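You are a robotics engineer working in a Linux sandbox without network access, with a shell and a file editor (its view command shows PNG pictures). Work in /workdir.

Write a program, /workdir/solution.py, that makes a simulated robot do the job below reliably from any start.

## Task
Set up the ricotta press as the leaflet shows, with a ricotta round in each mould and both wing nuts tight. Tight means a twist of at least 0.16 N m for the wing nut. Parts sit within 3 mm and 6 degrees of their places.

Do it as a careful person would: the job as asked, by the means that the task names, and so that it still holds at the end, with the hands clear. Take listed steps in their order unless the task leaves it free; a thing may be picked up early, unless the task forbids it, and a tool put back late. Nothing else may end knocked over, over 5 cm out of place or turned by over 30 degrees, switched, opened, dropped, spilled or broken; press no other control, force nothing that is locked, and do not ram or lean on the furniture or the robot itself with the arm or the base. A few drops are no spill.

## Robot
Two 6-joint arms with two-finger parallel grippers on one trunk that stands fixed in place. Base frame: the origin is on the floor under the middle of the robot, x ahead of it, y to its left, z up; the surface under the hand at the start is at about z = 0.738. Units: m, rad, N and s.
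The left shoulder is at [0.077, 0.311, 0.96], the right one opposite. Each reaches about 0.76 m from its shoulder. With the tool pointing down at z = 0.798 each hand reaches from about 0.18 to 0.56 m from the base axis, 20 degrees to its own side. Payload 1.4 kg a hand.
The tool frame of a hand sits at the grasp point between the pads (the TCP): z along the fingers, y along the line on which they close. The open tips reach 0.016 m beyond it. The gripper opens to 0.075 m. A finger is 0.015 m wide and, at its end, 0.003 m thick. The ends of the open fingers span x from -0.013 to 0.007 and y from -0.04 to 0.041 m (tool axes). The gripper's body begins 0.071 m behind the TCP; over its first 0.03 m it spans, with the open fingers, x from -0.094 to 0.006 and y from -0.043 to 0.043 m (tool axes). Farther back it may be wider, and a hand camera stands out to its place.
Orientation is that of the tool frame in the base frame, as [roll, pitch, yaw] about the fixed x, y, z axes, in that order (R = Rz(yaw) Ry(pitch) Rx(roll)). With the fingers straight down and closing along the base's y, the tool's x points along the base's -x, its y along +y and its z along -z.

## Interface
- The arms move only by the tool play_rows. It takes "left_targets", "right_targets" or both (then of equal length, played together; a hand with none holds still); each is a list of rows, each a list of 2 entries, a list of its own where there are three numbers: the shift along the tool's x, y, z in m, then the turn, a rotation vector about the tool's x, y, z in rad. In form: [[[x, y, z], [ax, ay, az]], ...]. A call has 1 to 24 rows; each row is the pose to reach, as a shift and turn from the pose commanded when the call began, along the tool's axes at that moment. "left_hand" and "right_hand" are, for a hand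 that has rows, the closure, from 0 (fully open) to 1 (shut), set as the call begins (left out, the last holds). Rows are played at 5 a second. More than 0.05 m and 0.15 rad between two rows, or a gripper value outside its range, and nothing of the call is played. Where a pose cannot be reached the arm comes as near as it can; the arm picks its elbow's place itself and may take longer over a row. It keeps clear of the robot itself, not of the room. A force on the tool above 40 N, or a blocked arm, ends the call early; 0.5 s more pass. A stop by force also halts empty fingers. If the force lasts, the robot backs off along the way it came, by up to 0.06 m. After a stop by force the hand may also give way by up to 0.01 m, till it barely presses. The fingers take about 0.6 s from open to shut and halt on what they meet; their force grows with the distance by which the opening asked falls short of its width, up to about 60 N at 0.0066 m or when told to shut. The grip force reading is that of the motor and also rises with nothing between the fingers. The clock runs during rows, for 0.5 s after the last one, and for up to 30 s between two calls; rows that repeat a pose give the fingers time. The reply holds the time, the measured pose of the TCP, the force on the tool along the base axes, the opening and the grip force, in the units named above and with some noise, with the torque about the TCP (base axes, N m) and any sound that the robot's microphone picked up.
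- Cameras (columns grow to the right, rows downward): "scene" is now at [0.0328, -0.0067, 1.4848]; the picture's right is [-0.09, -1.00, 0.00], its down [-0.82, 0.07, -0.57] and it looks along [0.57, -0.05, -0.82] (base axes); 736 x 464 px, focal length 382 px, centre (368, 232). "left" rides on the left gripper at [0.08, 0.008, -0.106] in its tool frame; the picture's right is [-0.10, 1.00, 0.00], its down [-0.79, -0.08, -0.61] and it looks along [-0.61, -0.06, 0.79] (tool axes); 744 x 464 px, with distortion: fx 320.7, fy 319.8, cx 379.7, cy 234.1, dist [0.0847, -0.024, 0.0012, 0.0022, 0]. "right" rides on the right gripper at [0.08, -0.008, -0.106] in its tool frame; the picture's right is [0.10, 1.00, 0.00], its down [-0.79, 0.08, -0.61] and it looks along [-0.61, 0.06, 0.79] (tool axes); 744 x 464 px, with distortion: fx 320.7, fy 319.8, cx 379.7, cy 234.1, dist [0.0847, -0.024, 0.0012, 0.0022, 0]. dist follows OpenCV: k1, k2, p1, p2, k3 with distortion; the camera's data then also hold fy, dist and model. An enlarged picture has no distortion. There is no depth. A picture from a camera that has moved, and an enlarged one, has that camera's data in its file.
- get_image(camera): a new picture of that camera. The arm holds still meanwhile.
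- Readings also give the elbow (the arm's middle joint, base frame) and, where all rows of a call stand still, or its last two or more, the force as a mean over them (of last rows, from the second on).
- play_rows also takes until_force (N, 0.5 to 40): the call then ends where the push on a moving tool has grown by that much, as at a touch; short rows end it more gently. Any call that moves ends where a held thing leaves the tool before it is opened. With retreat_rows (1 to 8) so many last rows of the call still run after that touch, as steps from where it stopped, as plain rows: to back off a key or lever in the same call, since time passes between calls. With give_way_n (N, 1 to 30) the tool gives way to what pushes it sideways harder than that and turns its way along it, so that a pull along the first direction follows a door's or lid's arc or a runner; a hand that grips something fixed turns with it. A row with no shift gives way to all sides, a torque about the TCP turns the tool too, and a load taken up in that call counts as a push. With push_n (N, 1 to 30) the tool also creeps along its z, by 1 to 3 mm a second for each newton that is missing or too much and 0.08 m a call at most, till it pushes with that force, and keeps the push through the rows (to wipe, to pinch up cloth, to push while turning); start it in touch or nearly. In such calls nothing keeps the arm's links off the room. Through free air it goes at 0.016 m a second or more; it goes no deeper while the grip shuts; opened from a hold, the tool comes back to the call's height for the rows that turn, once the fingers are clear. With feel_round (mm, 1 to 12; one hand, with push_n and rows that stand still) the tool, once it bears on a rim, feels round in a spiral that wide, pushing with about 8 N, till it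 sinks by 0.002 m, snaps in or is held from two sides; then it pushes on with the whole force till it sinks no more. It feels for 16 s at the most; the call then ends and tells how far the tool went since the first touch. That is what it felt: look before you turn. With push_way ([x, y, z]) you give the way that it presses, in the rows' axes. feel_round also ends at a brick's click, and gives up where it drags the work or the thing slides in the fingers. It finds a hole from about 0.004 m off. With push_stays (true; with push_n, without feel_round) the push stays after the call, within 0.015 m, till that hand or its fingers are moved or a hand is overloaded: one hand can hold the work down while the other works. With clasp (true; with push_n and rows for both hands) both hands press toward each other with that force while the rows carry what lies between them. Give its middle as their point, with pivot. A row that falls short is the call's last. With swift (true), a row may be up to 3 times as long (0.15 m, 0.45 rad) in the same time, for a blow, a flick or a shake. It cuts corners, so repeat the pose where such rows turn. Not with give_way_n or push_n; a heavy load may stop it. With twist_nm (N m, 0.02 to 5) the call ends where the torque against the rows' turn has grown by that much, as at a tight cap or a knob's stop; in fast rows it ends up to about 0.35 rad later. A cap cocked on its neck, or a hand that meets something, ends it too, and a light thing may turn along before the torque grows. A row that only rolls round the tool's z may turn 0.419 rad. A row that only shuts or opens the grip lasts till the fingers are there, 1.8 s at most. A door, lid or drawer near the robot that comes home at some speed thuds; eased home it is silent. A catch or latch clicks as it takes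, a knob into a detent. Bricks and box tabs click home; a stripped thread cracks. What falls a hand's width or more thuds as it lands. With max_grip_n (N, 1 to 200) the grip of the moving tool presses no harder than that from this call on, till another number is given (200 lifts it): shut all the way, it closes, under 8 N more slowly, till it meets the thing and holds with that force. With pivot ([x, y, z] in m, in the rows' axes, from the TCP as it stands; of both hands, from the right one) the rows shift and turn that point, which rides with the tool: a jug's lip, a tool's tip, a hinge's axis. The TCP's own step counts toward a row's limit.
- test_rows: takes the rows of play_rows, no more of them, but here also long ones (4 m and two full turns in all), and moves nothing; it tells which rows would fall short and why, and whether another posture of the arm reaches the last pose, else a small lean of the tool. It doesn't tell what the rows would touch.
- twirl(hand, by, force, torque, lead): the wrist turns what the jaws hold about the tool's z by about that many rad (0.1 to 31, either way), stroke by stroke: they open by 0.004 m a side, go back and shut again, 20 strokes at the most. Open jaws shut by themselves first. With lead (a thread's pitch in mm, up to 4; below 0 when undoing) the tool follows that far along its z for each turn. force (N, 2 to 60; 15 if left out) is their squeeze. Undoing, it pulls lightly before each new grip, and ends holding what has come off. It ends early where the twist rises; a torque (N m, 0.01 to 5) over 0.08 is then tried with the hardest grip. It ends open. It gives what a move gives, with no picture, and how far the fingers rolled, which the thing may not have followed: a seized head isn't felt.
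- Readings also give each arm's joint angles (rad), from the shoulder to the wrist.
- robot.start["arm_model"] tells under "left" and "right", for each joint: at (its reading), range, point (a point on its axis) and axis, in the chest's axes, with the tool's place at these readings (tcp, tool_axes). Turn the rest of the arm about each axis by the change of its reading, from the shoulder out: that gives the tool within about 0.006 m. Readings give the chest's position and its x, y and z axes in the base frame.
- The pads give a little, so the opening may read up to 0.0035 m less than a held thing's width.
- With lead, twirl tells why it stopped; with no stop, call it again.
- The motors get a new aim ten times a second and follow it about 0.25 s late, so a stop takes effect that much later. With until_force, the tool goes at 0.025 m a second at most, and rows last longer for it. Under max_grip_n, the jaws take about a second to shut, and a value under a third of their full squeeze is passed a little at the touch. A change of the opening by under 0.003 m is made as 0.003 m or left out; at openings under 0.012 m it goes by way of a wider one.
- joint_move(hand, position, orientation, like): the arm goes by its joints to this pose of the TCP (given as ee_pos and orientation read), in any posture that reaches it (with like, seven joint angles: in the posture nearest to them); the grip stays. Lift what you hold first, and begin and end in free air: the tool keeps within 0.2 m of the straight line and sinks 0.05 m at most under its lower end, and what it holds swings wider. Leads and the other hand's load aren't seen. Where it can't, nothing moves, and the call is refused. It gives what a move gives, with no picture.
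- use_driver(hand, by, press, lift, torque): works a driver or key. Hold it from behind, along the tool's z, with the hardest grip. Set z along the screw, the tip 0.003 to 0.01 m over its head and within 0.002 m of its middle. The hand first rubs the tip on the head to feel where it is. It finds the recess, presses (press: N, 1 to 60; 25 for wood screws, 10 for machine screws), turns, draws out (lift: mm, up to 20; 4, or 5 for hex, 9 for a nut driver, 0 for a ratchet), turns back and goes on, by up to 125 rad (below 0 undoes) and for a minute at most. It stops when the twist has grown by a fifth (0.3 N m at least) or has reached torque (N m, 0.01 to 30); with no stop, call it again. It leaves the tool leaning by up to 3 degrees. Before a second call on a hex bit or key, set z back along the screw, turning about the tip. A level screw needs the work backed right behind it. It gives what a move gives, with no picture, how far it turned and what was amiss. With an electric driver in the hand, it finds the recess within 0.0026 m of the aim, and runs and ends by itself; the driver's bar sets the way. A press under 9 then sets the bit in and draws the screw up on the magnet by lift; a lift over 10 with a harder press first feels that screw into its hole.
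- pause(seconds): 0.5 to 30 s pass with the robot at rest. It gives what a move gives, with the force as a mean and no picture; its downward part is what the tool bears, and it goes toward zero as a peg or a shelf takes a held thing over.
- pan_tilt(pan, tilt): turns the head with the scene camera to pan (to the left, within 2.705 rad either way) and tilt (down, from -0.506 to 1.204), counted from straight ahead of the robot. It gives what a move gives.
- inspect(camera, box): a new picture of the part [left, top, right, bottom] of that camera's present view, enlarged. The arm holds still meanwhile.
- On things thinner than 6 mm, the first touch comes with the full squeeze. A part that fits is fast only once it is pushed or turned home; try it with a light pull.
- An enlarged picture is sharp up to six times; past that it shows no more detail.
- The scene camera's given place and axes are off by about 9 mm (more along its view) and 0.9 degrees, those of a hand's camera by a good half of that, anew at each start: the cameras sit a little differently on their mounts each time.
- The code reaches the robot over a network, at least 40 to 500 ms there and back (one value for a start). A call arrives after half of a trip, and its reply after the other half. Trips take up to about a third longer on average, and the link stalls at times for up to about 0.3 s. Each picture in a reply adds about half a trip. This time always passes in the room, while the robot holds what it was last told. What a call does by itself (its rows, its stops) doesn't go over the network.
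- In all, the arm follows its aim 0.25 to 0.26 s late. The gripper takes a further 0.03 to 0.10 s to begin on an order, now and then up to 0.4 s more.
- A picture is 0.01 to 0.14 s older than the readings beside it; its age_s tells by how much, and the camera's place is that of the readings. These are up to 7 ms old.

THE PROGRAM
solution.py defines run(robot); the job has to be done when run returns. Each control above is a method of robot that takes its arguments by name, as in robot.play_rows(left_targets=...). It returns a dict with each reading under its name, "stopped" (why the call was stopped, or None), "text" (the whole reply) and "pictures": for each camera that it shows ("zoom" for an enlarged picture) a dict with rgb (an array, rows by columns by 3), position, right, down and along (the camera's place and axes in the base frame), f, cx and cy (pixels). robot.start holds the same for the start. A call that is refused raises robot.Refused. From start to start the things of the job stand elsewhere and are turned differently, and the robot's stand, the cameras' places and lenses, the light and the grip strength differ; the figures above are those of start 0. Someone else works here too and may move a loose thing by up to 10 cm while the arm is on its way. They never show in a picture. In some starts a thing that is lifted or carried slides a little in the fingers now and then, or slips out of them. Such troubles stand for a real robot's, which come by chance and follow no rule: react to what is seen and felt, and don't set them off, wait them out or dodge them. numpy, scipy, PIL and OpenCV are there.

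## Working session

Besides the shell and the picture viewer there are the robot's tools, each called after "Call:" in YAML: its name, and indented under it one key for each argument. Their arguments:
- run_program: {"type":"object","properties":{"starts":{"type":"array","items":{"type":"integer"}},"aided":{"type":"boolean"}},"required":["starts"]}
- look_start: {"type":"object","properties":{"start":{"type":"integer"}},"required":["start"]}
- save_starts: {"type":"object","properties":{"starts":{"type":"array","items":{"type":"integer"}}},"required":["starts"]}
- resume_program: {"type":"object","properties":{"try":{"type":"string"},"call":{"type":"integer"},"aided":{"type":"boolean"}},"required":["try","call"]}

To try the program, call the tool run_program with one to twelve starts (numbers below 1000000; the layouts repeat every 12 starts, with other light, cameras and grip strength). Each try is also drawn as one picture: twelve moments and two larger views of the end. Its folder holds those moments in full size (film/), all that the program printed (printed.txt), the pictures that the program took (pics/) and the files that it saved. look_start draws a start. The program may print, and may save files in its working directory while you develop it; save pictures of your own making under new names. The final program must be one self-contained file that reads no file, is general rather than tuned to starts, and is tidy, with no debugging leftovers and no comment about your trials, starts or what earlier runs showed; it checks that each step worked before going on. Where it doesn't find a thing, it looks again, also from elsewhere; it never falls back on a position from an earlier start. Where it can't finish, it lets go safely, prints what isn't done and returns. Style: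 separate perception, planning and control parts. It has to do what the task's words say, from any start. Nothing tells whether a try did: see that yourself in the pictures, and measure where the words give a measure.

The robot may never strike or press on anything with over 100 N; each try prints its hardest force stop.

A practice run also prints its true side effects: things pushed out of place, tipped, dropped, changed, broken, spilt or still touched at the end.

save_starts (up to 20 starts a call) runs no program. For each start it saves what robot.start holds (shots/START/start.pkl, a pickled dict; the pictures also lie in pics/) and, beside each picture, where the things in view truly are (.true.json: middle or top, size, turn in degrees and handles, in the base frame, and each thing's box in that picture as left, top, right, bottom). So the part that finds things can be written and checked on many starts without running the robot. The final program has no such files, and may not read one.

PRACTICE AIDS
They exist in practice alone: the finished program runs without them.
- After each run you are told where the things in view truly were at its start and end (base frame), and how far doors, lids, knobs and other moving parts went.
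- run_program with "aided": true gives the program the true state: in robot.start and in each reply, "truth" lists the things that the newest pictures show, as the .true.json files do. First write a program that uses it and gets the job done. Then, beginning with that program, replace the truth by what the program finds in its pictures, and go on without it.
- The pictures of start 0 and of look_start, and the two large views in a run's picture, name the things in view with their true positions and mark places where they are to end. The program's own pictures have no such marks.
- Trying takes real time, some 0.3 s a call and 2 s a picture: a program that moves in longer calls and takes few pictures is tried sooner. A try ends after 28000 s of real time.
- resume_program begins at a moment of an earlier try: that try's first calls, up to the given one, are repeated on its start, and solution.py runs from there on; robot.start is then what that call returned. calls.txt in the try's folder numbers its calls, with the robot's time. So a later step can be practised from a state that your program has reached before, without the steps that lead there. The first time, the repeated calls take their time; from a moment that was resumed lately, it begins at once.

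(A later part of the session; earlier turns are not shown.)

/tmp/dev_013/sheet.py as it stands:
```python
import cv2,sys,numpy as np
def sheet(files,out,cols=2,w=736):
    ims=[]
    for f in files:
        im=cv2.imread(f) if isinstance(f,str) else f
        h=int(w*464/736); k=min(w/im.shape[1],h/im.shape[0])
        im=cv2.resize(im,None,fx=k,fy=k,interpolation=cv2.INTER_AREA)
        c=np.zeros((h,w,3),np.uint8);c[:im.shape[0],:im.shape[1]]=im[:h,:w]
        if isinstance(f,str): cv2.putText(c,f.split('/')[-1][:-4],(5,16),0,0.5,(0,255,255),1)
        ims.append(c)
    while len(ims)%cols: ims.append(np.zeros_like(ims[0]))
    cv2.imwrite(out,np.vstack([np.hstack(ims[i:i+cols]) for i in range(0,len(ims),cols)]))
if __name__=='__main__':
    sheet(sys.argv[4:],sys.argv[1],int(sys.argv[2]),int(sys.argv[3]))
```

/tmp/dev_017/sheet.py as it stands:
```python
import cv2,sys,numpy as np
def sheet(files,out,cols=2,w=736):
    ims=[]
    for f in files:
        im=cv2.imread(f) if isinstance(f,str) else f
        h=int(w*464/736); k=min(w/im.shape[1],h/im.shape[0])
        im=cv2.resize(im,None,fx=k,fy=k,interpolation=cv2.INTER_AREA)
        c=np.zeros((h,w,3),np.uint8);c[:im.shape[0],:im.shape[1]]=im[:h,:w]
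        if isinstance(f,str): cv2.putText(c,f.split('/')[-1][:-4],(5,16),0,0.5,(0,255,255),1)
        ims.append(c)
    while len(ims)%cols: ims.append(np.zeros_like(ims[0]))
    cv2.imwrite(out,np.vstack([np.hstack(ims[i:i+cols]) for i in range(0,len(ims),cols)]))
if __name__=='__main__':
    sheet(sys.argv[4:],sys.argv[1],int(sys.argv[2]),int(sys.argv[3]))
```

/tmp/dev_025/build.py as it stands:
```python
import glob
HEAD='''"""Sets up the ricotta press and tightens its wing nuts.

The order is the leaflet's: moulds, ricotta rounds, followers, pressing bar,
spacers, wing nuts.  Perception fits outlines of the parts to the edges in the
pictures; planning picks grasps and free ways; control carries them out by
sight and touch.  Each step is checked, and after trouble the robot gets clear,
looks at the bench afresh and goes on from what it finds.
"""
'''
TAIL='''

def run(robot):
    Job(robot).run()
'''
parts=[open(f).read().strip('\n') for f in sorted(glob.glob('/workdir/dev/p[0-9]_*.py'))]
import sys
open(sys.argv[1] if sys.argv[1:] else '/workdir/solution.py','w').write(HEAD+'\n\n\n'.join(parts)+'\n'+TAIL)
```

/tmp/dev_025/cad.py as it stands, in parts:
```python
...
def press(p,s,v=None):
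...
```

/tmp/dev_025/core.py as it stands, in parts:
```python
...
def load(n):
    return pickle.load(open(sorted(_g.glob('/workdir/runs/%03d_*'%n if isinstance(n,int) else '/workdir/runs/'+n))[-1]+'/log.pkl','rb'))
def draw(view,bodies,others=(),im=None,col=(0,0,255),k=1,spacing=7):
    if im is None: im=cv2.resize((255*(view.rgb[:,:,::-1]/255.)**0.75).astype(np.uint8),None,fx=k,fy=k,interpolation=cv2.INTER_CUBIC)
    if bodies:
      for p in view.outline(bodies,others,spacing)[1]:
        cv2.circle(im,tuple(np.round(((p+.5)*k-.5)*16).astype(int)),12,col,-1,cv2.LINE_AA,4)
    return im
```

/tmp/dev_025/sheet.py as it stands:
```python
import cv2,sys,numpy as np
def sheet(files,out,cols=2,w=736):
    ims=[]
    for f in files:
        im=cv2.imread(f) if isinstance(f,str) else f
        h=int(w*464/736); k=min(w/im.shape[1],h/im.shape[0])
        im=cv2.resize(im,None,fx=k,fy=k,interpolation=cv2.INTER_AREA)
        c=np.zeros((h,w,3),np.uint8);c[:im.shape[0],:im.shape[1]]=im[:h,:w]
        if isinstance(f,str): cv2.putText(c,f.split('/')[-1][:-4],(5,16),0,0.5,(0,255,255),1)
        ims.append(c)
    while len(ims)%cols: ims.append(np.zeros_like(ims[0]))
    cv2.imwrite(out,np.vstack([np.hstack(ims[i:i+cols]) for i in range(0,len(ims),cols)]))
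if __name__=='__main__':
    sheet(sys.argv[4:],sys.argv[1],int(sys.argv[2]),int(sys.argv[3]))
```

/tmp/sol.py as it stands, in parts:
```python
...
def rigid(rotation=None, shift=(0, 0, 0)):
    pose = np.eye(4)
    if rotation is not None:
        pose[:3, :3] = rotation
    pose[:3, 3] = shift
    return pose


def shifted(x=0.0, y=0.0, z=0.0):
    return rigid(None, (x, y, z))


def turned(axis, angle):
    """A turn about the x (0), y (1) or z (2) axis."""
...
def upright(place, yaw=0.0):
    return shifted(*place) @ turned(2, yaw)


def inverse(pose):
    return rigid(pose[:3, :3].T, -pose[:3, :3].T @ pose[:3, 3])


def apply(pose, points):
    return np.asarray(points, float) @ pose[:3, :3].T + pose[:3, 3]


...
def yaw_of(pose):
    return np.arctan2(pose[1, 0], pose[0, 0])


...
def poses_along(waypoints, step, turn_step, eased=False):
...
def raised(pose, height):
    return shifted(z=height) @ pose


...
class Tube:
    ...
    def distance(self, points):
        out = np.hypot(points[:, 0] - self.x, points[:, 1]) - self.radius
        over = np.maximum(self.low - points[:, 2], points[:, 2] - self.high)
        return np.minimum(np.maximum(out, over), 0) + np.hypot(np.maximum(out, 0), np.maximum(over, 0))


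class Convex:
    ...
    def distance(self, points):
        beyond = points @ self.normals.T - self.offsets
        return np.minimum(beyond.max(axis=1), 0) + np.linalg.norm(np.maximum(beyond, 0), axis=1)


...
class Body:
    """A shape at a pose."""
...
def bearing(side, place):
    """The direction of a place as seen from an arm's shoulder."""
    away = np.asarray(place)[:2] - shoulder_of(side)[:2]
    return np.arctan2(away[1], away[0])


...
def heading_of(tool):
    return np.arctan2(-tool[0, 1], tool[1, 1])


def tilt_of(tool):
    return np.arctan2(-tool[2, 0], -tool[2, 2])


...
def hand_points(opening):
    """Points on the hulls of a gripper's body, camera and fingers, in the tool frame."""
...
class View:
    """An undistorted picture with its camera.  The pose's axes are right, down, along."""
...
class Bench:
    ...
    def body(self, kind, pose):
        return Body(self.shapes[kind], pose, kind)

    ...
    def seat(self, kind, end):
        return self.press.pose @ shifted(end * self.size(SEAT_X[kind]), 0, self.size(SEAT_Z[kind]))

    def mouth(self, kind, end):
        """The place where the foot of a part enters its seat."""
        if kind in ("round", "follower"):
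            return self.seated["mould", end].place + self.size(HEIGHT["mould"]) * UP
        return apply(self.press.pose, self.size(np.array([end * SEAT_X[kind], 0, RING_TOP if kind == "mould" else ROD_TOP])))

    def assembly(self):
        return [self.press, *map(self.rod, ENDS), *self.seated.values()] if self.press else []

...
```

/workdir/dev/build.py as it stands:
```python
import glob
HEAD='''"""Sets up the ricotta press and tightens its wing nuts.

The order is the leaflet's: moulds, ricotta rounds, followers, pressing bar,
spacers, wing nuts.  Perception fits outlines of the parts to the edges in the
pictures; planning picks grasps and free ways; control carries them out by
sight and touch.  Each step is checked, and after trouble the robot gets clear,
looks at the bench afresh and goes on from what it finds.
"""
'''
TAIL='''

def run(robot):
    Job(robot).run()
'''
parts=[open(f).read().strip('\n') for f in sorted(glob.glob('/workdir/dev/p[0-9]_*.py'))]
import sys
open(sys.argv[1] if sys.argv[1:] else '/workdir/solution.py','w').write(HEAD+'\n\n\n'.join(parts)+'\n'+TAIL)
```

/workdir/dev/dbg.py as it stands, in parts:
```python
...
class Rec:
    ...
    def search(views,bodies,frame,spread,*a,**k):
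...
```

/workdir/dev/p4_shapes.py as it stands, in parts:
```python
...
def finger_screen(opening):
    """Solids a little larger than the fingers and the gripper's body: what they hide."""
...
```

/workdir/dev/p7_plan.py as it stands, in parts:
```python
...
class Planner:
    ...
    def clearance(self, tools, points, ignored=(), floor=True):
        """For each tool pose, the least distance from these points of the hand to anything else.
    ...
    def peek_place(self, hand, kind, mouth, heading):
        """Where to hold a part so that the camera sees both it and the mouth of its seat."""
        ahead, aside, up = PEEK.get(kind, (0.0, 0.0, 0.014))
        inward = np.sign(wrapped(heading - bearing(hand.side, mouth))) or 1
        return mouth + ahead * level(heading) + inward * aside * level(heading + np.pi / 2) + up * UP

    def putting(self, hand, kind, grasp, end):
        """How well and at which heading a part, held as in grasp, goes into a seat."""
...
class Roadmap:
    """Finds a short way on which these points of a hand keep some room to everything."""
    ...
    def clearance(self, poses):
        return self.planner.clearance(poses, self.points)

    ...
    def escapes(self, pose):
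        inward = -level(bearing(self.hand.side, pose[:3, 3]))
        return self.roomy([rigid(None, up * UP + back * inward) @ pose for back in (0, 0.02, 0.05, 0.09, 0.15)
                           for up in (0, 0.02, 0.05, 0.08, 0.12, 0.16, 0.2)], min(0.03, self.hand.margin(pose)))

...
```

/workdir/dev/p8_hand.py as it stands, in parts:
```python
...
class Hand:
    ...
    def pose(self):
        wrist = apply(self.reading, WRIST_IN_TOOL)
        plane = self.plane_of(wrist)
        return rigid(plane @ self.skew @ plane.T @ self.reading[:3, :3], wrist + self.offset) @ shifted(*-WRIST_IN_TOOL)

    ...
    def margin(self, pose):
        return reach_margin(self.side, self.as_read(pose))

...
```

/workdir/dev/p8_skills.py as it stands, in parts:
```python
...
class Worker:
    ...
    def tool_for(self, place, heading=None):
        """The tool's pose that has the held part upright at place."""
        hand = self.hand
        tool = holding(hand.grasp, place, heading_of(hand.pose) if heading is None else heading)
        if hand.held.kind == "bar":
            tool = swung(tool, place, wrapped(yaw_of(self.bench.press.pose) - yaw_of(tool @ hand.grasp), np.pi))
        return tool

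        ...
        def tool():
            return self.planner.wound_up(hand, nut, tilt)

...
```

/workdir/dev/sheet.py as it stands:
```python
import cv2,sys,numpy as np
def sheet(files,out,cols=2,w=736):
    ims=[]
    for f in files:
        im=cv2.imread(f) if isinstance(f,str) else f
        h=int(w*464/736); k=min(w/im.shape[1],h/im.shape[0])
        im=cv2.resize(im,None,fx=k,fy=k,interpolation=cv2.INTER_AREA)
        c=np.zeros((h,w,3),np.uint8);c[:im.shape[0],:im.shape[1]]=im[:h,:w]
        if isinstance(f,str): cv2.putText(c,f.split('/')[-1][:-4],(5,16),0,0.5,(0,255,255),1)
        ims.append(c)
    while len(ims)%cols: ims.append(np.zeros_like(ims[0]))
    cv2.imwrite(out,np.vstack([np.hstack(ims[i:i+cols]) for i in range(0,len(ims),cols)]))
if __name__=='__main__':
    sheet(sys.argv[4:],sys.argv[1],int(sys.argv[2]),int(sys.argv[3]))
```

```bash
cd /workdir && python3 dev/build.py && python3 -c "import solution" && wc solution.py && cat dev/dbg.py dev/core.py; cat /tmp/w.py; cat /tmp/L /tmp/S
```

```text
  2254  12726 109436 solution.py
import core,pickle,sys,os,time,traceback
from core import *
NAME={'cheese mould':'mould','ricotta round':'round','wooden follower':'follower','pressing bar':'bar','rod spacer':'spacer','wing nut':'nut','press base':'press'}
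class Rec:
    def __init__(s,robot):
        s._r=robot;s.start=robot.start;s.Refused=robot.Refused;s.log=[('start',{},robot.start)];s.truth=robot.start.get('truth',[]);s.n=0
    def __getattr__(s,n):
        if n.startswith('__'): raise AttributeError(n)
        def f(**kw):
            if s.n>CAP[0]: raise RuntimeError('dev call cap')
            r=getattr(s._r,n)(**kw);s.n+=1;s.log.append((n,kw,{k:v for k,v in r.items() if k!='pictures'}))
            if 'pictures' in r and r['pictures']: s.pic=r['pictures'];s.truth=r.get('truth',[])
            if r.get('stopped'): say('   STOP',n,r['stopped'])
            if 'heard' in r['text'].lower() or 'sound' in r['text'].lower(): say('   SOUND',[l for l in r['text'].splitlines() if 'heard' in l.lower() or 'sound' in l.lower()])
            return r
        return f
    def save(s): pickle.dump(s.log,open('log.pkl','wb'));pickle.dump(FITS,open('fits.pkl','wb'))
CAP=[1500];R=[None];FITS=[]
def say(*a):
    with open('dbg.txt','a') as f: print('%4d'%R[0].n,*a,file=f)
def mm(x,d=1): return np.round(np.array(x)*1e3,d)
def tw(T): return np.round(to_twist(T)*[1e3,1e3,1e3,57.3,57.3,57.3],1)
def truth(kind=None): return [(NAME.get(t['name']),t['centre'],t['yaw'],t['tilt']) for t in R[0].truth if NAME.get(t['name']) and kind in(None,NAME.get(t['name']))]
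def install(robot):
    R[0]=rec=Rec(robot);os.makedirs('fit',exist_ok=True)
    real=core.search;count=[0]
    def search(views,bodies,frame,spread,*a,**k):
        f=real(views,bodies,frame,spread,*a,**k);v=views[0];who=sys._getframe(1).f_code.co_name
        if who=='calibrate': return f
        others=a[0] if a else k.get('others',())
        moved=[b.at(f.motion@b.pose) for b in bodies]
        if not hasattr(v,'im'): v.im=draw(v,[]);v.tag='%04d'%rec.n;v.row=0
        v.im=draw(v,moved,others,im=v.im,col={'locate':(0,0,255),'weigh_up_grasp':(0,255,0)}.get(who,(255,0,0)));v.row+=1
        cv2.putText(v.im,'%s %.2f'%(who,f.score),(5,20+18*v.row),0,.5,(0,255,255),1)
        cv2.imwrite('fit/%s.jpg'%v.tag,v.im)
        P=bodies[0].place
        FITS.append(dict(n=rec.n,who=who,pose=v.pose,screens=v.screens,bodies=[b.at(b.pose) for b in bodies],frame=frame,spread=spread,others=[b.at(b.pose) for b in others],fit=f))
        say('   fit %-14s %-8s %d sc %.2f n %3d cost %4.1f'%(who,bodies[0].kind,len(bodies),f.score,f.count,f.cost),mm(apply(f.motion,P)-P),tw(f.motion)[3:])
        return f
    core.search=search
    return rec
def state(h,tag=''):
    say(tag,h.side,'p',mm(h.place),'ori',np.round(np.degrees(Rotation.from_matrix((h.pose@FINGERS_DOWN)[:3,:3]).as_euler('xyz')),1),'strain',mm(h.strain[:3]),np.round(h.strain[3:]*57.3,1),'F',h.read('force'),'M',h.read('moment'),'op',mm(h.opening))
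Link.__getstate__=lambda s:{'readings':{k:v for k,v in s.readings.items() if k!='pictures'}}
def restore(path,robot,link_of):
    st=pickle.load(open('/workdir/runs/'+path,'rb'));link=link_of(st);link.robot=robot;link.readings.update(robot.start);return st
def guarded(main):
    def run(robot):
        robot=install(robot)
        try: main(robot)
        except Exception: say(traceback.format_exc());print(traceback.format_exc()[-600:])
        finally: robot.save()
    return run
def trace(cls,*names):
    for name in names:
        def wrap(f,name=name):
            def g(s,*a,**k):
                h=getattr(s,'hand',s if isinstance(s,Hand) else None)
                if name in LOUD: say('>>',name,*[x for x in a if isinstance(x,(str,int))])
                try: r=f(s,*a,**k)
                except (Trouble,ValueError,cv2.error) as t:
                    if name in('work','get_ready'): say('TROUBLE',t,[x.name for x in traceback.extract_tb(t.__traceback__) if x.name!='g']);checkpoint(s,'trouble')
                    raise
                if name in AFTER: AFTER[name](s,a,r)
                return r
            return g
        setattr(cls,name,wrap(getattr(cls,name)))
def rel(s,kind,end):
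    b=s.bench;P=inverse(b.press.pose)@b.seated[kind,end].pose;return mm(P[:3,3]/b.scale),round(lean_of(P)/DEG,1)
def true_rel():
    T=[t for t in R[0].truth if t['name']=='press base']
    if not T: return ''
    p=T[0];s=p['size'][0]/.24;P=inverse(upright([*p['centre'][:2],p['foot_top_z'][0]],p['yaw']*DEG))
    return [(NAME[t['name']],mm(apply(P,[*t['centre'][:2],t['foot_top_z'][0]])/s,0).tolist(),t['tilt']) for t in R[0].truth if NAME.get(t['name'],'press')!='press' and t['foot_top_z'][0]>p['foot_top_z'][0]+.015]
LOUD={'take','put','haul','install','release','screw','work','hunt','review','set_down','stand_down','approach_press'}
AFTER=dict(
 settle=lambda s,a,r: say('   settle',mm(difference(a[0],s.pose)[:3]),np.round(difference(a[0],s.pose)[3:]/DEG,1)),
 close_in=lambda s,a,r: say('   close_in',mm(difference(a[0],s.hand.pose)[:3]),'strain',mm(s.hand.strain[:3])),
 take=lambda s,a,r: say('   took',a[0].kind,'width',mm(r),'expected',mm(s.bench.size(WIDTH[a[0].kind])),'true',[mm(t['size'][1]) for t in R[0].truth if NAME.get(t['name'])==a[0].kind][:1],'grasp',tw(s.hand.grasp)),
 sink=lambda s,a,r: say('   sink foot-mouth',mm(s.hand.carried().place-a[0]),'z/s',mm((s.hand.carried().place[2]-s.bench.press.place[2])/s.bench.scale),'strain',mm(s.hand.strain[:3]),'F',s.hand.read('force')),
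 choose=lambda s,a,r: say('   choose',r[2].hand.side,mm(r[0].place,0),'lean',round(lean_of(r[0].pose)/DEG),'end',r[1],np.round(np.degrees([heading_of(r[3]),tilt_of(r[3])]))),
 judge_seat=lambda s,a,r: say('   judge',a[0].kind,r,mm((inverse(s.bench.press.pose)@a[0].pose)[:3,3]/s.bench.scale),round(lean_of(a[0].pose)/DEG),'true',[t[1:] for t in true_rel() if t[0]==a[0].kind]),
 survey_press=lambda s,a,r: r and say('   press',mm(s.bench.press.place,0),round(yaw_of(s.bench.press.pose)/DEG),'scale %.3f'%s.bench.scale,truth('press')),
 survey=lambda s,a,r: say('   parts',[b.kind[0]+('' if lean_of(b.pose)<.01 else '%d'%(lean_of(b.pose)/DEG)) for b in s.bench.loose],len(s.bench.trays),len(s.bench.free_spots)),
 hunt=lambda s,a,r: say('   hunted',a[0],[(mm(b.place,0),round(lean_of(b.pose)/DEG)) for b in s.bench.loose if b.kind==a[0]],truth(a[0])),
 haul=lambda s,a,r: say('   hauled',s.hand.side,mm(a[1][0][:2,3],0),'->',mm(a[1][-1][:2,3],0),round(yaw_of(a[1][-1])/DEG)),
 swing=lambda s,a,r: say('     swing %.0f'%(a[1]/DEG),r,'strain',mm(s.strain[:3]),round(s.strain[5]/DEG,1),'Mz',s.read('moment')[2],'op',mm(s.opening)),
 sight_nut=lambda s,a,r: say('   nut z/s',mm((s.bench.seated['nut',a[0]].place[2]-s.bench.press.place[2])/s.bench.scale),round(yaw_of(s.bench.seated['nut',a[0]].pose)/DEG),[(t[1][2],t[2]) for t in truth('nut')],truth('press')),
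 is_caught=lambda s,a,r: say('   caught',r,[mm(np.array(x[2][s.hand.side+'_ee_pos'])-R[0].log[-4][2][s.hand.side+'_ee_pos']) for x in R[0].log[-3:]]),
 grip_rod=lambda s,a,r: state(s.hand,'   rod'),
 bear_down=lambda s,a,r: state(s,'   bears'),
 screw=lambda s,a,r: say('   screwed',a[0],round(r,2)),
 install=lambda s,a,r: checkpoint(s,a[0]),
 get_ready=lambda s,a,r: (say('   truth',truth()),checkpoint(s,'ready')),
 calibrate=lambda s,a,r: isinstance(s,Eye) and say('   calibrate',s.calibrated,tw(s.correction)),
)
for cls in (Hand,Worker,Job,Surveyor,Eye): trace(cls,*[n for n in set(AFTER)|LOUD if n in vars(cls)])
def checkpoint(job,name):
    pickle.dump(job,open('ck_%d_%s.pkl'%(R[0].n+getattr(job,'n0',0),name),'wb'))
def resume_job(path,robot):
    job=restore(path,robot,lambda j:j.link);job.n0=int(path.split('ck_')[1].split('_')[0]);return job
import glob as _g, pickle, sys, os
for _f in sorted(_g.glob('/workdir/dev/p[0-9]_*.py')):
    exec(compile(open(_f).read(),_f,'exec'))
np.set_printoptions(precision=4,suppress=True,linewidth=170)
from sheet import sheet
def load(n):
    return pickle.load(open(sorted(_g.glob('/workdir/runs/%03d_*'%n if isinstance(n,int) else '/workdir/runs/'+n))[-1]+'/log.pkl','rb'))
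def draw(view,bodies,others=(),im=None,col=(0,0,255),k=1,spacing=7):
    if im is None: im=cv2.resize((255*(view.rgb[:,:,::-1]/255.)**0.75).astype(np.uint8),None,fx=k,fy=k,interpolation=cv2.INTER_CUBIC)
    if bodies:
      for p in view.outline(bodies,others,spacing)[1]:
        cv2.circle(im,tuple(np.round(((p+.5)*k-.5)*16).astype(int)),12,col,-1,cv2.LINE_AA,4)
    return im
import sys; sys.path.insert(0,'/workdir/dev')
from core import *
job=pickle.load(open('/workdir/runs/027_start169/ck_131_trouble.pkl','rb'));w=job.workers[0];h=w.hand;P=job.planner;b=job.bench
def d(T): return np.round(T[:3,3]*1e3),round(heading_of(T)/DEG),round(tilt_of(T)/DEG),round(h.margin(T),2)
worth,hd=P.putting(h,'mould',h.grasp,1);goal=raised(w.tool_for(P.peek_place(h,'mould',b.mouth('mould',1),hd),hd),.008)
def chk(goal):
  print(d(h.pose),d(goal),h.doubt)
  pts=np.vstack([hand_points(h.opening),apply(h.grasp,h.held.shape.points)])
  for room in (.03,.018,.008,.002):
    r=Roadmap(P,h,pts,room+h.doubt[0]);E=r.escapes(goal);S=r.escapes(h.pose)
    print(room,r.clearance([h.pose,goal]),len(S),sum(r.is_free(h.pose,e) for e in S),len(E),sum(r.is_free(e,goal) for e in E),r.way(h.pose,goal) is not None)
  return r
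r=chk(goal);print(np.round(r.clearance([raised(goal,z) for z in np.arange(0,.2,.015)])*1e3))
job=pickle.load(open('/workdir/runs/027_start176/ck_344_trouble.pkl','rb'));w=job.workers[0];h=w.hand;P=job.planner;b=job.bench
r=chk(park_pose('left'));print(np.round(r.clearance([raised(h.pose,z) for z in np.arange(-.075,.1,.015)])*1e3))
#!/bin/sh
awk -v a=$2 -v b=$3 '$1>=a && $1<=b' /workdir/runs/$1/dbg.txt | sed 's/  */ /g' | awk '!($3=="weigh_up_grasp" && p==$1){print} {p=($3=="weigh_up_grasp")?$1:0}' | cut -c1-${4:-140}
#!/bin/sh
awk -v a=$2 -v b=$3 '$1>=a && $1<=b' /workdir/runs/$1/dbg.txt | grep -v "fit \|settle\|swing\|truth\|calibrate\|>> work\|>> install\|>> take\|>> approach\|  press \[" | sed 's/np.float64//g;s/  */ /g;s/\[ /[/g' | cut -c1-${4:-130}
```

Call:
run_program:
  starts: [180,181]

```text
start 180: the program ran to its end; ended at 1990 s after 952 calls; force stops 0; side effects: none; picture: runs/028_start180/film.png
truly, at the start (base frame, m): press base middle [0.494, -0.077, 0.819], turned 61.0 degrees; cheese mould middle [0.64, 0.278, 0.77], turned -85.0 degrees; ricotta round middle [0.544, 0.269, 0.762], turned -85.0 degrees; wooden follower middle [0.448, 0.26, 0.765], turned -85.0 degrees; rod spacer middle [0.513, -0.392, 0.751], turned -99.0 degrees; cheese mould middle [0.648, 0.193, 0.77], turned -85.0 degrees; ricotta round middle [0.552, 0.184, 0.762], turned -85.0 degrees; wooden follower middle [0.455, 0.175, 0.765], turned -85.0 degrees; rod spacer middle [0.576, -0.402, 0.751], turned -99.0 degrees; pressing bar middle [0.489, -0.322, 0.75], turned -9.0 degrees; wing nut middle [0.445, -0.381, 0.752], turned -99.0 degrees; wing nut middle [0.381, -0.372, 0.752], turned -99.0 degrees; press bar tray middle [0.483, -0.357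, 0.744], turned -99.0 degrees; curd tray middle [0.548, 0.227, 0.744], turned -85.0 degrees
truly, at the end (base frame, m): press base middle [0.391, -0.011, 0.819], turned 83.0 degrees; cheese mould middle [0.389, 0.027, 0.79], turned -46.0 degrees; wooden follower middle [0.39, 0.026, 0.829], turned -139.0 degrees; rod spacer middle [0.373, -0.101, 0.876], turned -48.0 degrees; cheese mould middle [0.38, -0.047, 0.79], turned -149.0 degrees; wooden follower middle [0.381, -0.046, 0.829], turned -166.0 degrees; rod spacer middle [0.396, 0.082, 0.876], turned -40.0 degrees; pressing bar middle [0.384, -0.01, 0.86], turned 83.0 degrees; wing nut middle [0.373, -0.102, 0.896], turned 180.0 degrees; wing nut middle [0.396, 0.082, 0.896], turned -157.0 degrees; press bar tray middle [0.483, -0.357, 0.744], turned -99.0 degrees
Done: the press is set up; twists on the nuts 0.38 and 0.31 N m.

start 181: the program ran to its end; ended at 1934 s after 1040 calls; force stops 0; side effects: none; picture: runs/028_start181/film.png
truly, at the start (base frame, m): press base middle [0.501, 0.029, 0.833], turned -78.0 degrees; cheese mould middle [0.606, 0.34, 0.777], turned -90.0 degrees; ricotta round middle [0.507, 0.34, 0.768], turned -90.0 degrees; wooden follower middle [0.408, 0.34, 0.772], turned -90.0 degrees; rod spacer middle [0.499, -0.281, 0.755], turned -106.0 degrees; cheese mould middle [0.606, 0.247, 0.777], turned -90.0 degrees; ricotta round middle [0.507, 0.247, 0.768], turned -90.0 degrees; wooden follower middle [0.408, 0.247, 0.772], turned -90.0 degrees; rod spacer middle [0.563, -0.299, 0.755], turned -106.0 degrees; pressing bar middle [0.481, -0.21, 0.753], turned -16.0 degrees; wing nut middle [0.43, -0.261, 0.757], turned -106.0 degrees;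 wing nut middle [0.366, -0.242, 0.757], turned -106.0 degrees; press bar tray middle [0.472, -0.243, 0.747], turned -106.0 degrees; curd tray middle [0.507, 0.293, 0.747], turned -90.0 degrees
truly, at the end (base frame, m): press base middle [0.343, 0.021, 0.833], turned -85.0 degrees; cheese mould middle [0.354, -0.019, 0.8], turned -148.0 degrees; ricotta round middle [0.356, -0.02, 0.796], turned -58.0 degrees; wooden follower middle [0.355, -0.019, 0.845], turned -174.0 degrees; rod spacer middle [0.359, -0.082, 0.899], turned -69.0 degrees; cheese mould middle [0.347, 0.064, 0.8], turned -123.0 degrees; ricotta round middle [0.347, 0.065, 0.796], turned -131.0 degrees; wooden follower middle [0.348, 0.064, 0.845], turned -115.0 degrees; rod spacer middle [0.342, 0.127, 0.899], turned -17.0 degrees; pressing bar middle [0.35, 0.023, 0.88], turned 95.0 degrees; wing nut middle [0.36, -0.083, 0.922], turned -24.0 degrees; wing nut middle [0.342, 0.127, 0.922], turned 38.0 degrees; press bar tray middle [0.474, -0.243, 0.747], turned -106.0 degrees
Trouble: there is no free way for the left arm.
Trouble: the hand meets something on the way to the mould's seat.
Done: the press is set up; twists on the nuts 0.31 and 0.41 N m.
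```

View /workdir/runs/028_start181/film.png

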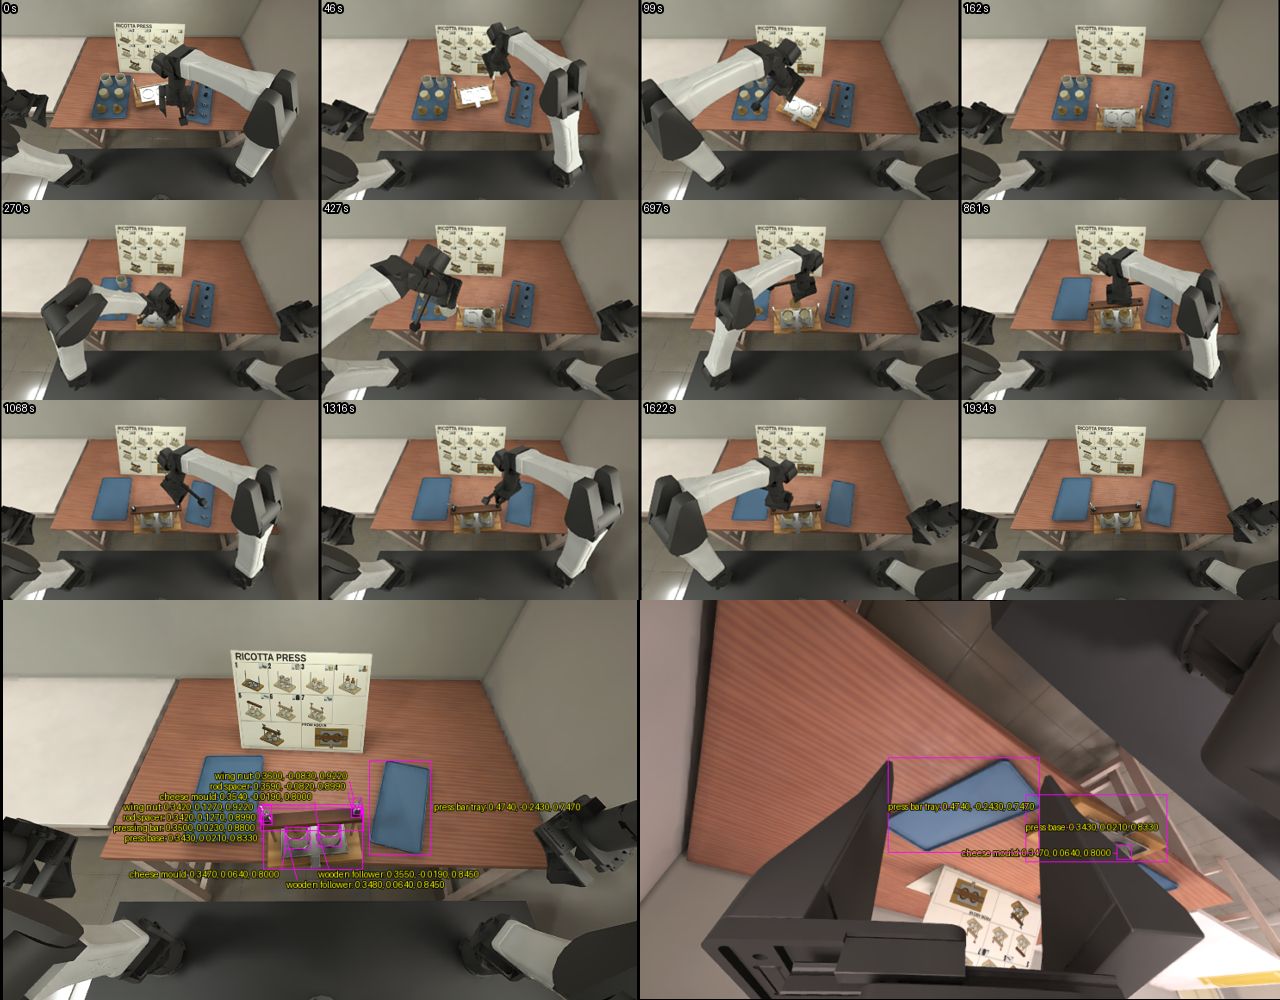

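```bash
cd /workdir && cp solution.py dev/safe_028.py; python3 /tmp/w.py; ls runs/028_start181; sed -n 100,200p runs/028_start181/calls.txt | cut -c1-150 | head -30
```

```text
(array([548., 345., 879.]), 0, 38, 1.24) (array([366.,  41., 843.]), 50, 39, 0.26) [0.008  0.0262]
0.03 [0.049  0.0209] 35 35 4 0 False
0.018 [0.049  0.0209] 35 35 10 2 False
0.008 [0.049  0.0209] 35 35 18 8 False
0.002 [0.049  0.0209] 35 35 23 23 False
[ 21.  23.  25.  29.  29.  29.  29.  29.  29.  31.  39.  51.  64. 256.]
(array([337.,  25., 900.]), -134, -44, 0.04) (array([ 190.,  460., 1000.]), -25, 10, 0.03) [0.012  0.0349]
0.03 [0.0204 0.2189] 0 0 1 1 False
0.018 [0.0204 0.2189] 0 0 1 1 False
0.008 [0.0204 0.2189] 2 2 1 1 True
0.002 [0.0204 0.2189] 2 2 1 1 True
[18. 20. 20. 20. 20. 20. 20. 20. 20. 21. 30. 42.]
calls.txt
film
film.png
pics
printed.txt
solution.py
100 151.0 s inspect
101 151.3 s inspect
102 151.5 s inspect
103 152.0 s inspect
104 152.4 s inspect
105 153.1 s inspect
106 153.5 s inspect
107 154.7 s inspect
108 155.7 s inspect
109 156.1 s inspect
110 156.8 s inspect
111 157.2 s inspect
112 158.7 s inspect
113 159.2 s inspect
114 162.3 s play_rows
115 167.5 s play_rows
116 169.9 s play_rows
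117 170.1 s inspect
118 173.8 s play_rows
119 173.9 s inspect
120 177.0 s play_rows
121 178.5 s play_rows
122 179.7 s play_rows
123 182.4 s play_rows
124 183.8 s play_rows
125 185.9 s play_rows
126 186.0 s inspect
127 197.4 s play_rows
128 206.7 s play_rows
129 215.8 s play_rows
```

```bash
cd /workdir && cat > /tmp/w2.py <<'E'
import sys,time; sys.path.insert(0,'/workdir/dev')
from core import *
job=pickle.load(open('/workdir/runs/027_start169/ck_131_trouble.pkl','rb'));w=job.workers[0];h=w.hand;P=job.planner;b=job.bench
def d(T): return np.round(T[:3,3]*1e3).tolist(),round(heading_of(T)/DEG),round(tilt_of(T)/DEG),round(h.margin(T),2)
worth,hd=P.putting(h,'mould',h.grasp,1);goal=raised(w.tool_for(P.peek_place(h,'mould',b.mouth('mould',1),hd),hd),.008)
print(worth,b.press.place,yaw_of(b.press.pose)/DEG,[b.rod(e).place for e in ENDS],b.mouth('mould',1), bearing('left',goal[:3,3])/DEG)
pts=np.vstack([hand_points(h.opening),apply(h.grasp,h.held.shape.points)])
r=Roadmap(P,h,pts,.016);log=[];f=r.is_free
def g(a,c):
    x=f(a,c);ps=poses_along([a,c],.012,.08);log.append((x,d(a),d(c),round(min(map(h.margin,ps)),2),round(r.clearance(ps).min()*1e3)));return x
r.is_free=g;t=time.time();print(r.way(h.pose,goal),len(log),time.time()-t)
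for l in log[:3]+log[-5:]:print(l)
print([d(e) for e in r.escapes(goal)])
E
python3 /tmp/w2.py; sed -n 126,260p runs/028_start181/calls.txt | awk '{printf "%s:%s%s ",$1,$2,substr($4,1,1)}'; ls runs/028_start181/pics | sed -n 60,120p | tr '\n' ' '
```

```text
0.7996223128664668 [0.3674 0.0019 0.7326] 88.88922802563843 [array([ 0.3653, -0.1044,  0.9184]), array([0.3695, 0.1083, 0.9184])] [0.3682 0.0445 0.7704] -40.266069267848614
None 320 6.401086091995239
(np.True_, ([548.0, 345.0, 879.0], 0, 38, 1.24), ([548.0, 345.0, 879.0], 0, 38, 1.24), 1.24, 49)
(np.False_, ([548.0, 345.0, 879.0], 0, 38, 1.24), ([366.0, 41.0, 843.0], 50, 39, 0.26), 0.26, -3)
(np.True_, ([548.0, 345.0, 879.0], 0, 38, 1.24), ([517.0, 313.0, 881.0], 25, 38, 1.13), 1.13, 49)
(np.False_, ([517.0, 313.0, 941.0], 2, 25, 0.68), ([351.0, 54.0, 843.0], 50, 39, 0.25), 0.25, -2)
(np.False_, ([397.0, 253.0, 881.0], -8, 25, 0.92), ([366.0, 41.0, 863.0], 50, 39, 0.26), 0.26, -3)
(np.False_, ([517.0, 253.0, 941.0], -6, 25, 0.67), ([351.0, 54.0, 863.0], 50, 39, 0.25), 0.25, -2)
(np.False_, ([457.0, 193.0, 881.0], -15, 25, 0.91), ([366.0, 41.0, 893.0], 50, 39, 0.22), 0.22, -3)
(np.False_, ([499.0, 341.0, 899.0], 0, 38, 1.11), ([351.0, 54.0, 893.0], 50, 39, 0.25), 0.25, -3)
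[([366.0, 41.0, 843.0], 50, 39, 0.26), ([366.0, 41.0, 863.0], 50, 39, 0.26), ([366.0, 41.0, 893.0], 50, 39, 0.22), ([366.0, 41.0, 923.0], 50, 39, 0.11), ([351.0, 54.0, 843.0], 50, 39, 0.25), ([351.0, 54.0, 863.0], 50, 39, 0.25), ([351.0, 54.0, 893.0], 50, 39, 0.25), ([351.0, 54.0, 923.0], 50, 39, 0.15), ([297.0, 99.0, 843.0], 50, 39, 0.19), ([297.0, 99.0, 863.0], 50, 39, 0.19), ([297.0, 99.0, 893.0], 50, 39, 0.19), ([297.0, 99.0, 923.0], 50, 39, 0.19), ([297.0, 99.0, 963.0], 50, 39, 0.06), ([251.0, 138.0, 843.0], 50, 39, 0.12), ([251.0, 138.0, 863.0], 50, 39, 0.12), ([251.0, 138.0, 893.0], 50, 39, 0.12), ([251.0, 138.0, 923.0], 50, 39, 0.12), ([251.0, 138.0, 963.0], 50, 39, 0.05)]
126:186.0i 127:197.4p 128:206.7p 129:215.8p 130:225.5p 131:227.0p 132:228.4p 133:229.5p 134:235.0p 135:235.8p 136:236.9p 137:237.0i 138:237.5i 139:237.8i 140:238.0i 141:238.2i 142:238.8i 143:239.4i 144:239.8i 145:240.9i 146:241.9i 147:242.3i 148:243.0i 149:243.4i 150:244.9i 151:245.4i 152:251.4p 153:252.4p 154:252.6i 155:256.0p 156:258.6p 157:258.8i 158:261.5p 159:261.6i 160:264.7p 161:267.1p 162:268.2p 163:269.2p 164:270.5p 165:271.5p 166:272.6p 167:273.6p 168:274.6p 169:275.7p 170:276.7p 171:277.8p 172:279.0p 173:280.3p 174:282.3p 175:282.4i 176:282.9i 177:284.5p 178:290.2p 179:292.6p 180:292.8i 181:296.4p 182:296.5i 183:299.6p 184:301.2p 185:302.3p 186:304.9p 187:306.4p 188:308.4p 189:308.6i 190:317.0p 191:320.6p 192:323.1p 193:323.2i 194:326.2p 195:328.6p 196:328.8i 197:331.9p 198:334.4p 199:336.8p 200:339.2p 201:340.5p 202:341.5p 203:342.6p 204:343.6p 205:344.6p 206:345.7p 207:351.1p 208:352.4p 209:353.8p 210:355.3p 211:356.5p 212:362.0p 213:363.0p 214:364.0p 215:365.1p 216:366.1p 217:367.2p 218:372.6p 219:373.7p 220:374.7p 221:380.1p 222:381.2p 223:382.4p 224:383.9p 225:384.1i 226:387.2p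 227:387.4i 228:390.4p 229:392.9p 230:395.3p 231:397.8p 232:399.0p 233:400.1p 234:401.1p 235:402.1p 236:403.2p 237:404.6p 238:406.1p 239:407.1p 240:412.0p 241:412.9p 242:413.9p 243:414.8p 244:415.0i 245:415.4i 246:415.6i 247:415.9i 248:416.1i 249:416.6i 250:417.0i 251:418.1i 252:419.1i 253:419.5i 254:420.2i 255:420.5i 256:422.1i 257:422.5i 258:426.7p 259:426.9i 260:430.7p 1022_zoom.png 1031_zoom.json 1031_zoom.png 1041_zoom.json 1041_zoom.png 1050_zoom.json 1050_zoom.png 1059_zoom.json 1059_zoom.png 1068_zoom.json 1068_zoom.png 1076_zoom.json 1076_zoom.png 118_zoom.json 118_zoom.png 119_zoom.json 119_zoom.png 120_zoom.json 120_zoom.png 121_zoom.json 121_zoom.png 122_zoom.json 122_zoom.png 123_zoom.json 123_zoom.png 124_zoom.json 124_zoom.png 126_zoom.json 126_zoom.png 127_zoom.json 127_zoom.png 128_zoom.json 128_zoom.png 129_zoom.json 129_zoom.png 130_zoom.json 130_zoom.png 131_zoom.json 131_zoom.png 132_zoom.json 132_zoom.png 133_zoom.json 133_zoom.png 134_zoom.json 134_zoom.png 135_zoom.json 135_zoom.png 140_zoom.json 140_zoom.png 143_zoom.json 143_zoom.png 151_zoom.json 151_zoom.png 165_zoom.json 165_zoom.png 166_zoom.json 166_zoom.png 167_zoom.json 167_zoom.png 168_zoom.json 168_zoom.png 
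```

```bash
cd /workdir && python3 - <<'E'
import glob,os
fs=sorted(glob.glob('runs/028_start181/pics/*_zoom.png'),key=lambda f:int(os.path.basename(f).split('_')[0]))
calls=[int(l.split()[0]) for l in open('runs/028_start181/calls.txt') if l.split()[-1]=='inspect']
print(len(fs),len(calls))
m=dict(zip(calls,fs));sel=[m[c] for c in (189,193,196,225,227,258+1)];print(sel)
os.system('python3 dev/sheet.py /tmp/a.png 3 520 '+' '.join(sel))
E
```

```text
201 201
['runs/028_start181/pics/222_zoom.png', 'runs/028_start181/pics/227_zoom.png', 'runs/028_start181/pics/230_zoom.png', 'runs/028_start181/pics/262_zoom.png', 'runs/028_start181/pics/264_zoom.png', 'runs/028_start181/pics/298_zoom.png']
```

View /tmp/a.png

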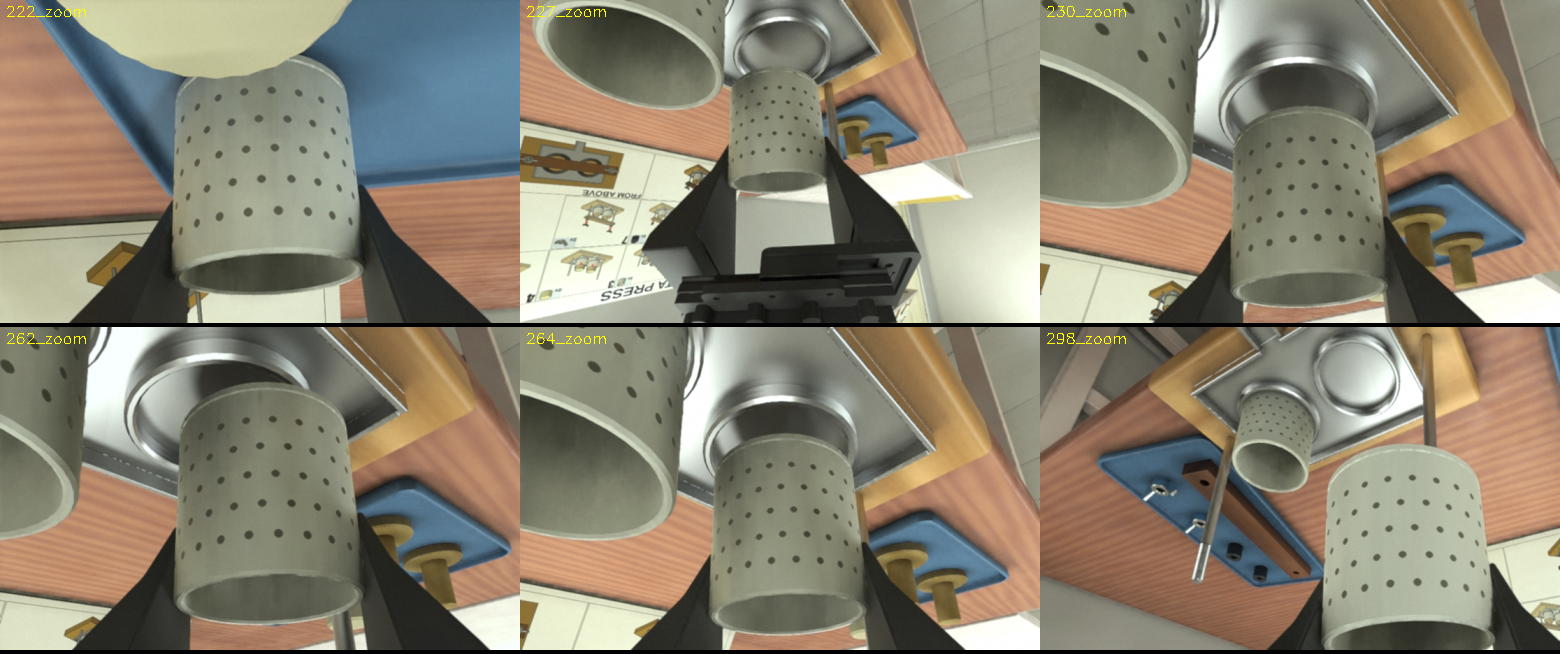

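```bash
cd /workdir && cat > /tmp/m.py <<'E'
import sys,json; sys.path.insert(0,'/workdir/dev')
from core import *
from PIL import Image
def pic(n):
    d=json.load(open('/workdir/runs/028_start181/pics/%d_zoom.json'%n));d['rgb']=np.array(Image.open('/workdir/runs/028_start181/pics/%d_zoom.png'%n));return d
job=pickle.load(open('/workdir/runs/027_start169/ck_131_trouble.pkl','rb'));w=job.workers[0];h=w.hand;P=job.planner;b=job.bench
print(b.scale,{k:v for k,v in pic(227).items() if k!='rgb'})
b.press.pose=upright([.35,.022,b.table],95*DEG);b.seated={('mould',-1):b.body('mould',b.seat('mould',-1))};b.loose=[]
ims=[];M=np.eye(4)
for n in (227,230,262,264):
    v=View(pic(n));v.pose=M@v.pose;tool=v.pose@inverse(w.eye.mount);v.screens=[Body(finger_screen(.06),tool)]
    held=b.body('mould',tool@h.grasp);f=search([v],[held],tool@shifted(*PAD)@turned(0,np.pi/2),[.006,.006,.004,.03,.03,.2],(),np.arange(-24,25,6)*DEG);g=inverse(tool)@f.motion@held.pose;held.pose=tool@g
    f2=search([v],b.assembly(),rigid(None,tool[:3,3]),[.012]*3+[.04]*3,[held],[0,-.04,.04]);D=inverse(f2.motion);M=D@M;v.pose=D@v.pose;tool=D@tool;held.pose=tool@g;v.screens=[Body(finger_screen(.06),tool)]
    pts=apply(tool,hand_points(.06))
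    print(n,round(f.score,2),round(f2.score,2),'tilt',round(tilt_of(tool)/DEG),'head',round(heading_of(tool)/DEG),'foot-mouth',np.round((held.place-b.mouth('mould',1))*1e3),[(x.kind,round(x.distance(pts).min()*1e3),np.round(hand_points(.06)[x.distance(pts).argmin()]*1e3).tolist()) for x in b.assembly()[2:]],'eye rel mould',np.round((v.eye-b.seated['mould',-1].place)*1e3))
    ims.append(draw(v,[*b.assembly(),held]))
cv2.imwrite('/tmp/a.png',np.vstack([np.hstack(ims[:2]),np.hstack(ims[2:])]))
E
python3 /tmp/m.py
```

```text
1.0637931034482757 {'position': [0.2708, -0.0485, 0.8949], 'right': [-0.695, 0.7162, 0.0637], 'down': [0.2666, 0.1744, 0.9479], 'along': [0.6678, 0.6757, -0.3121], 'f': 329.9, 'cx': 375.6, 'cy': 233.1, 'age_s': 0.029}
227 0.45 0.56 tilt 36 head 57 foot-mouth [ 7. -2. 26.] [('rod', 26, [-74.0, 50.0, -41.0]), ('mould', 32, [6.0, -35.0, 6.0])] eye rel mould [-89. -30. 127.]
230 0.45 0.49 tilt 34 head 57 foot-mouth [-0.  3. 13.] [('rod', 19, [-85.0, 30.0, -51.0]), ('mould', 28, [6.0, -36.0, -3.0])] eye rel mould [-93. -23. 119.]
262 0.44 0.53 tilt 32 head 57 foot-mouth [-11.  12.   6.] [('rod', 14, [-85.0, 30.0, -51.0]), ('mould', 27, [6.0, -38.0, -13.0])] eye rel mould [-102.  -18.  117.]
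264 0.44 0.51 tilt 32 head 56 foot-mouth [-1.  0. 11.] [('rod', 15, [-85.0, 30.0, -51.0]), ('mould', 25, [6.0, -36.0, -3.0])] eye rel mould [-94. -23. 123.]
```

```bash
cd /workdir && sed -i 's/^    ims.append/    print("   rod top in tool",[np.round(apply(inverse(rigid(None,b.mouth("mould",1)+z*UP-held.place)@tool),b.rod(1).place)*1e3).tolist() for z in (.007,0,-.01)])\n    ims.append/' /tmp/m.py && python3 /tmp/m.py | grep "rod top"; python3 dev/sheet.py /tmp/b.png 2 760 runs/028_start181/pics/227_zoom.png start0/pics/000_left.png
```

```text
   rod top in tool [[-103.0, 35.0, -31.0], [-107.0, 35.0, -37.0], [-113.0, 35.0, -45.0]]
   rod top in tool [[-100.0, 35.0, -36.0], [-104.0, 35.0, -42.0], [-110.0, 35.0, -50.0]]
   rod top in tool [[-100.0, 42.0, -35.0], [-104.0, 43.0, -41.0], [-109.0, 43.0, -49.0]]
   rod top in tool [[-98.0, 37.0, -40.0], [-101.0, 37.0, -46.0], [-107.0, 37.0, -55.0]]
```

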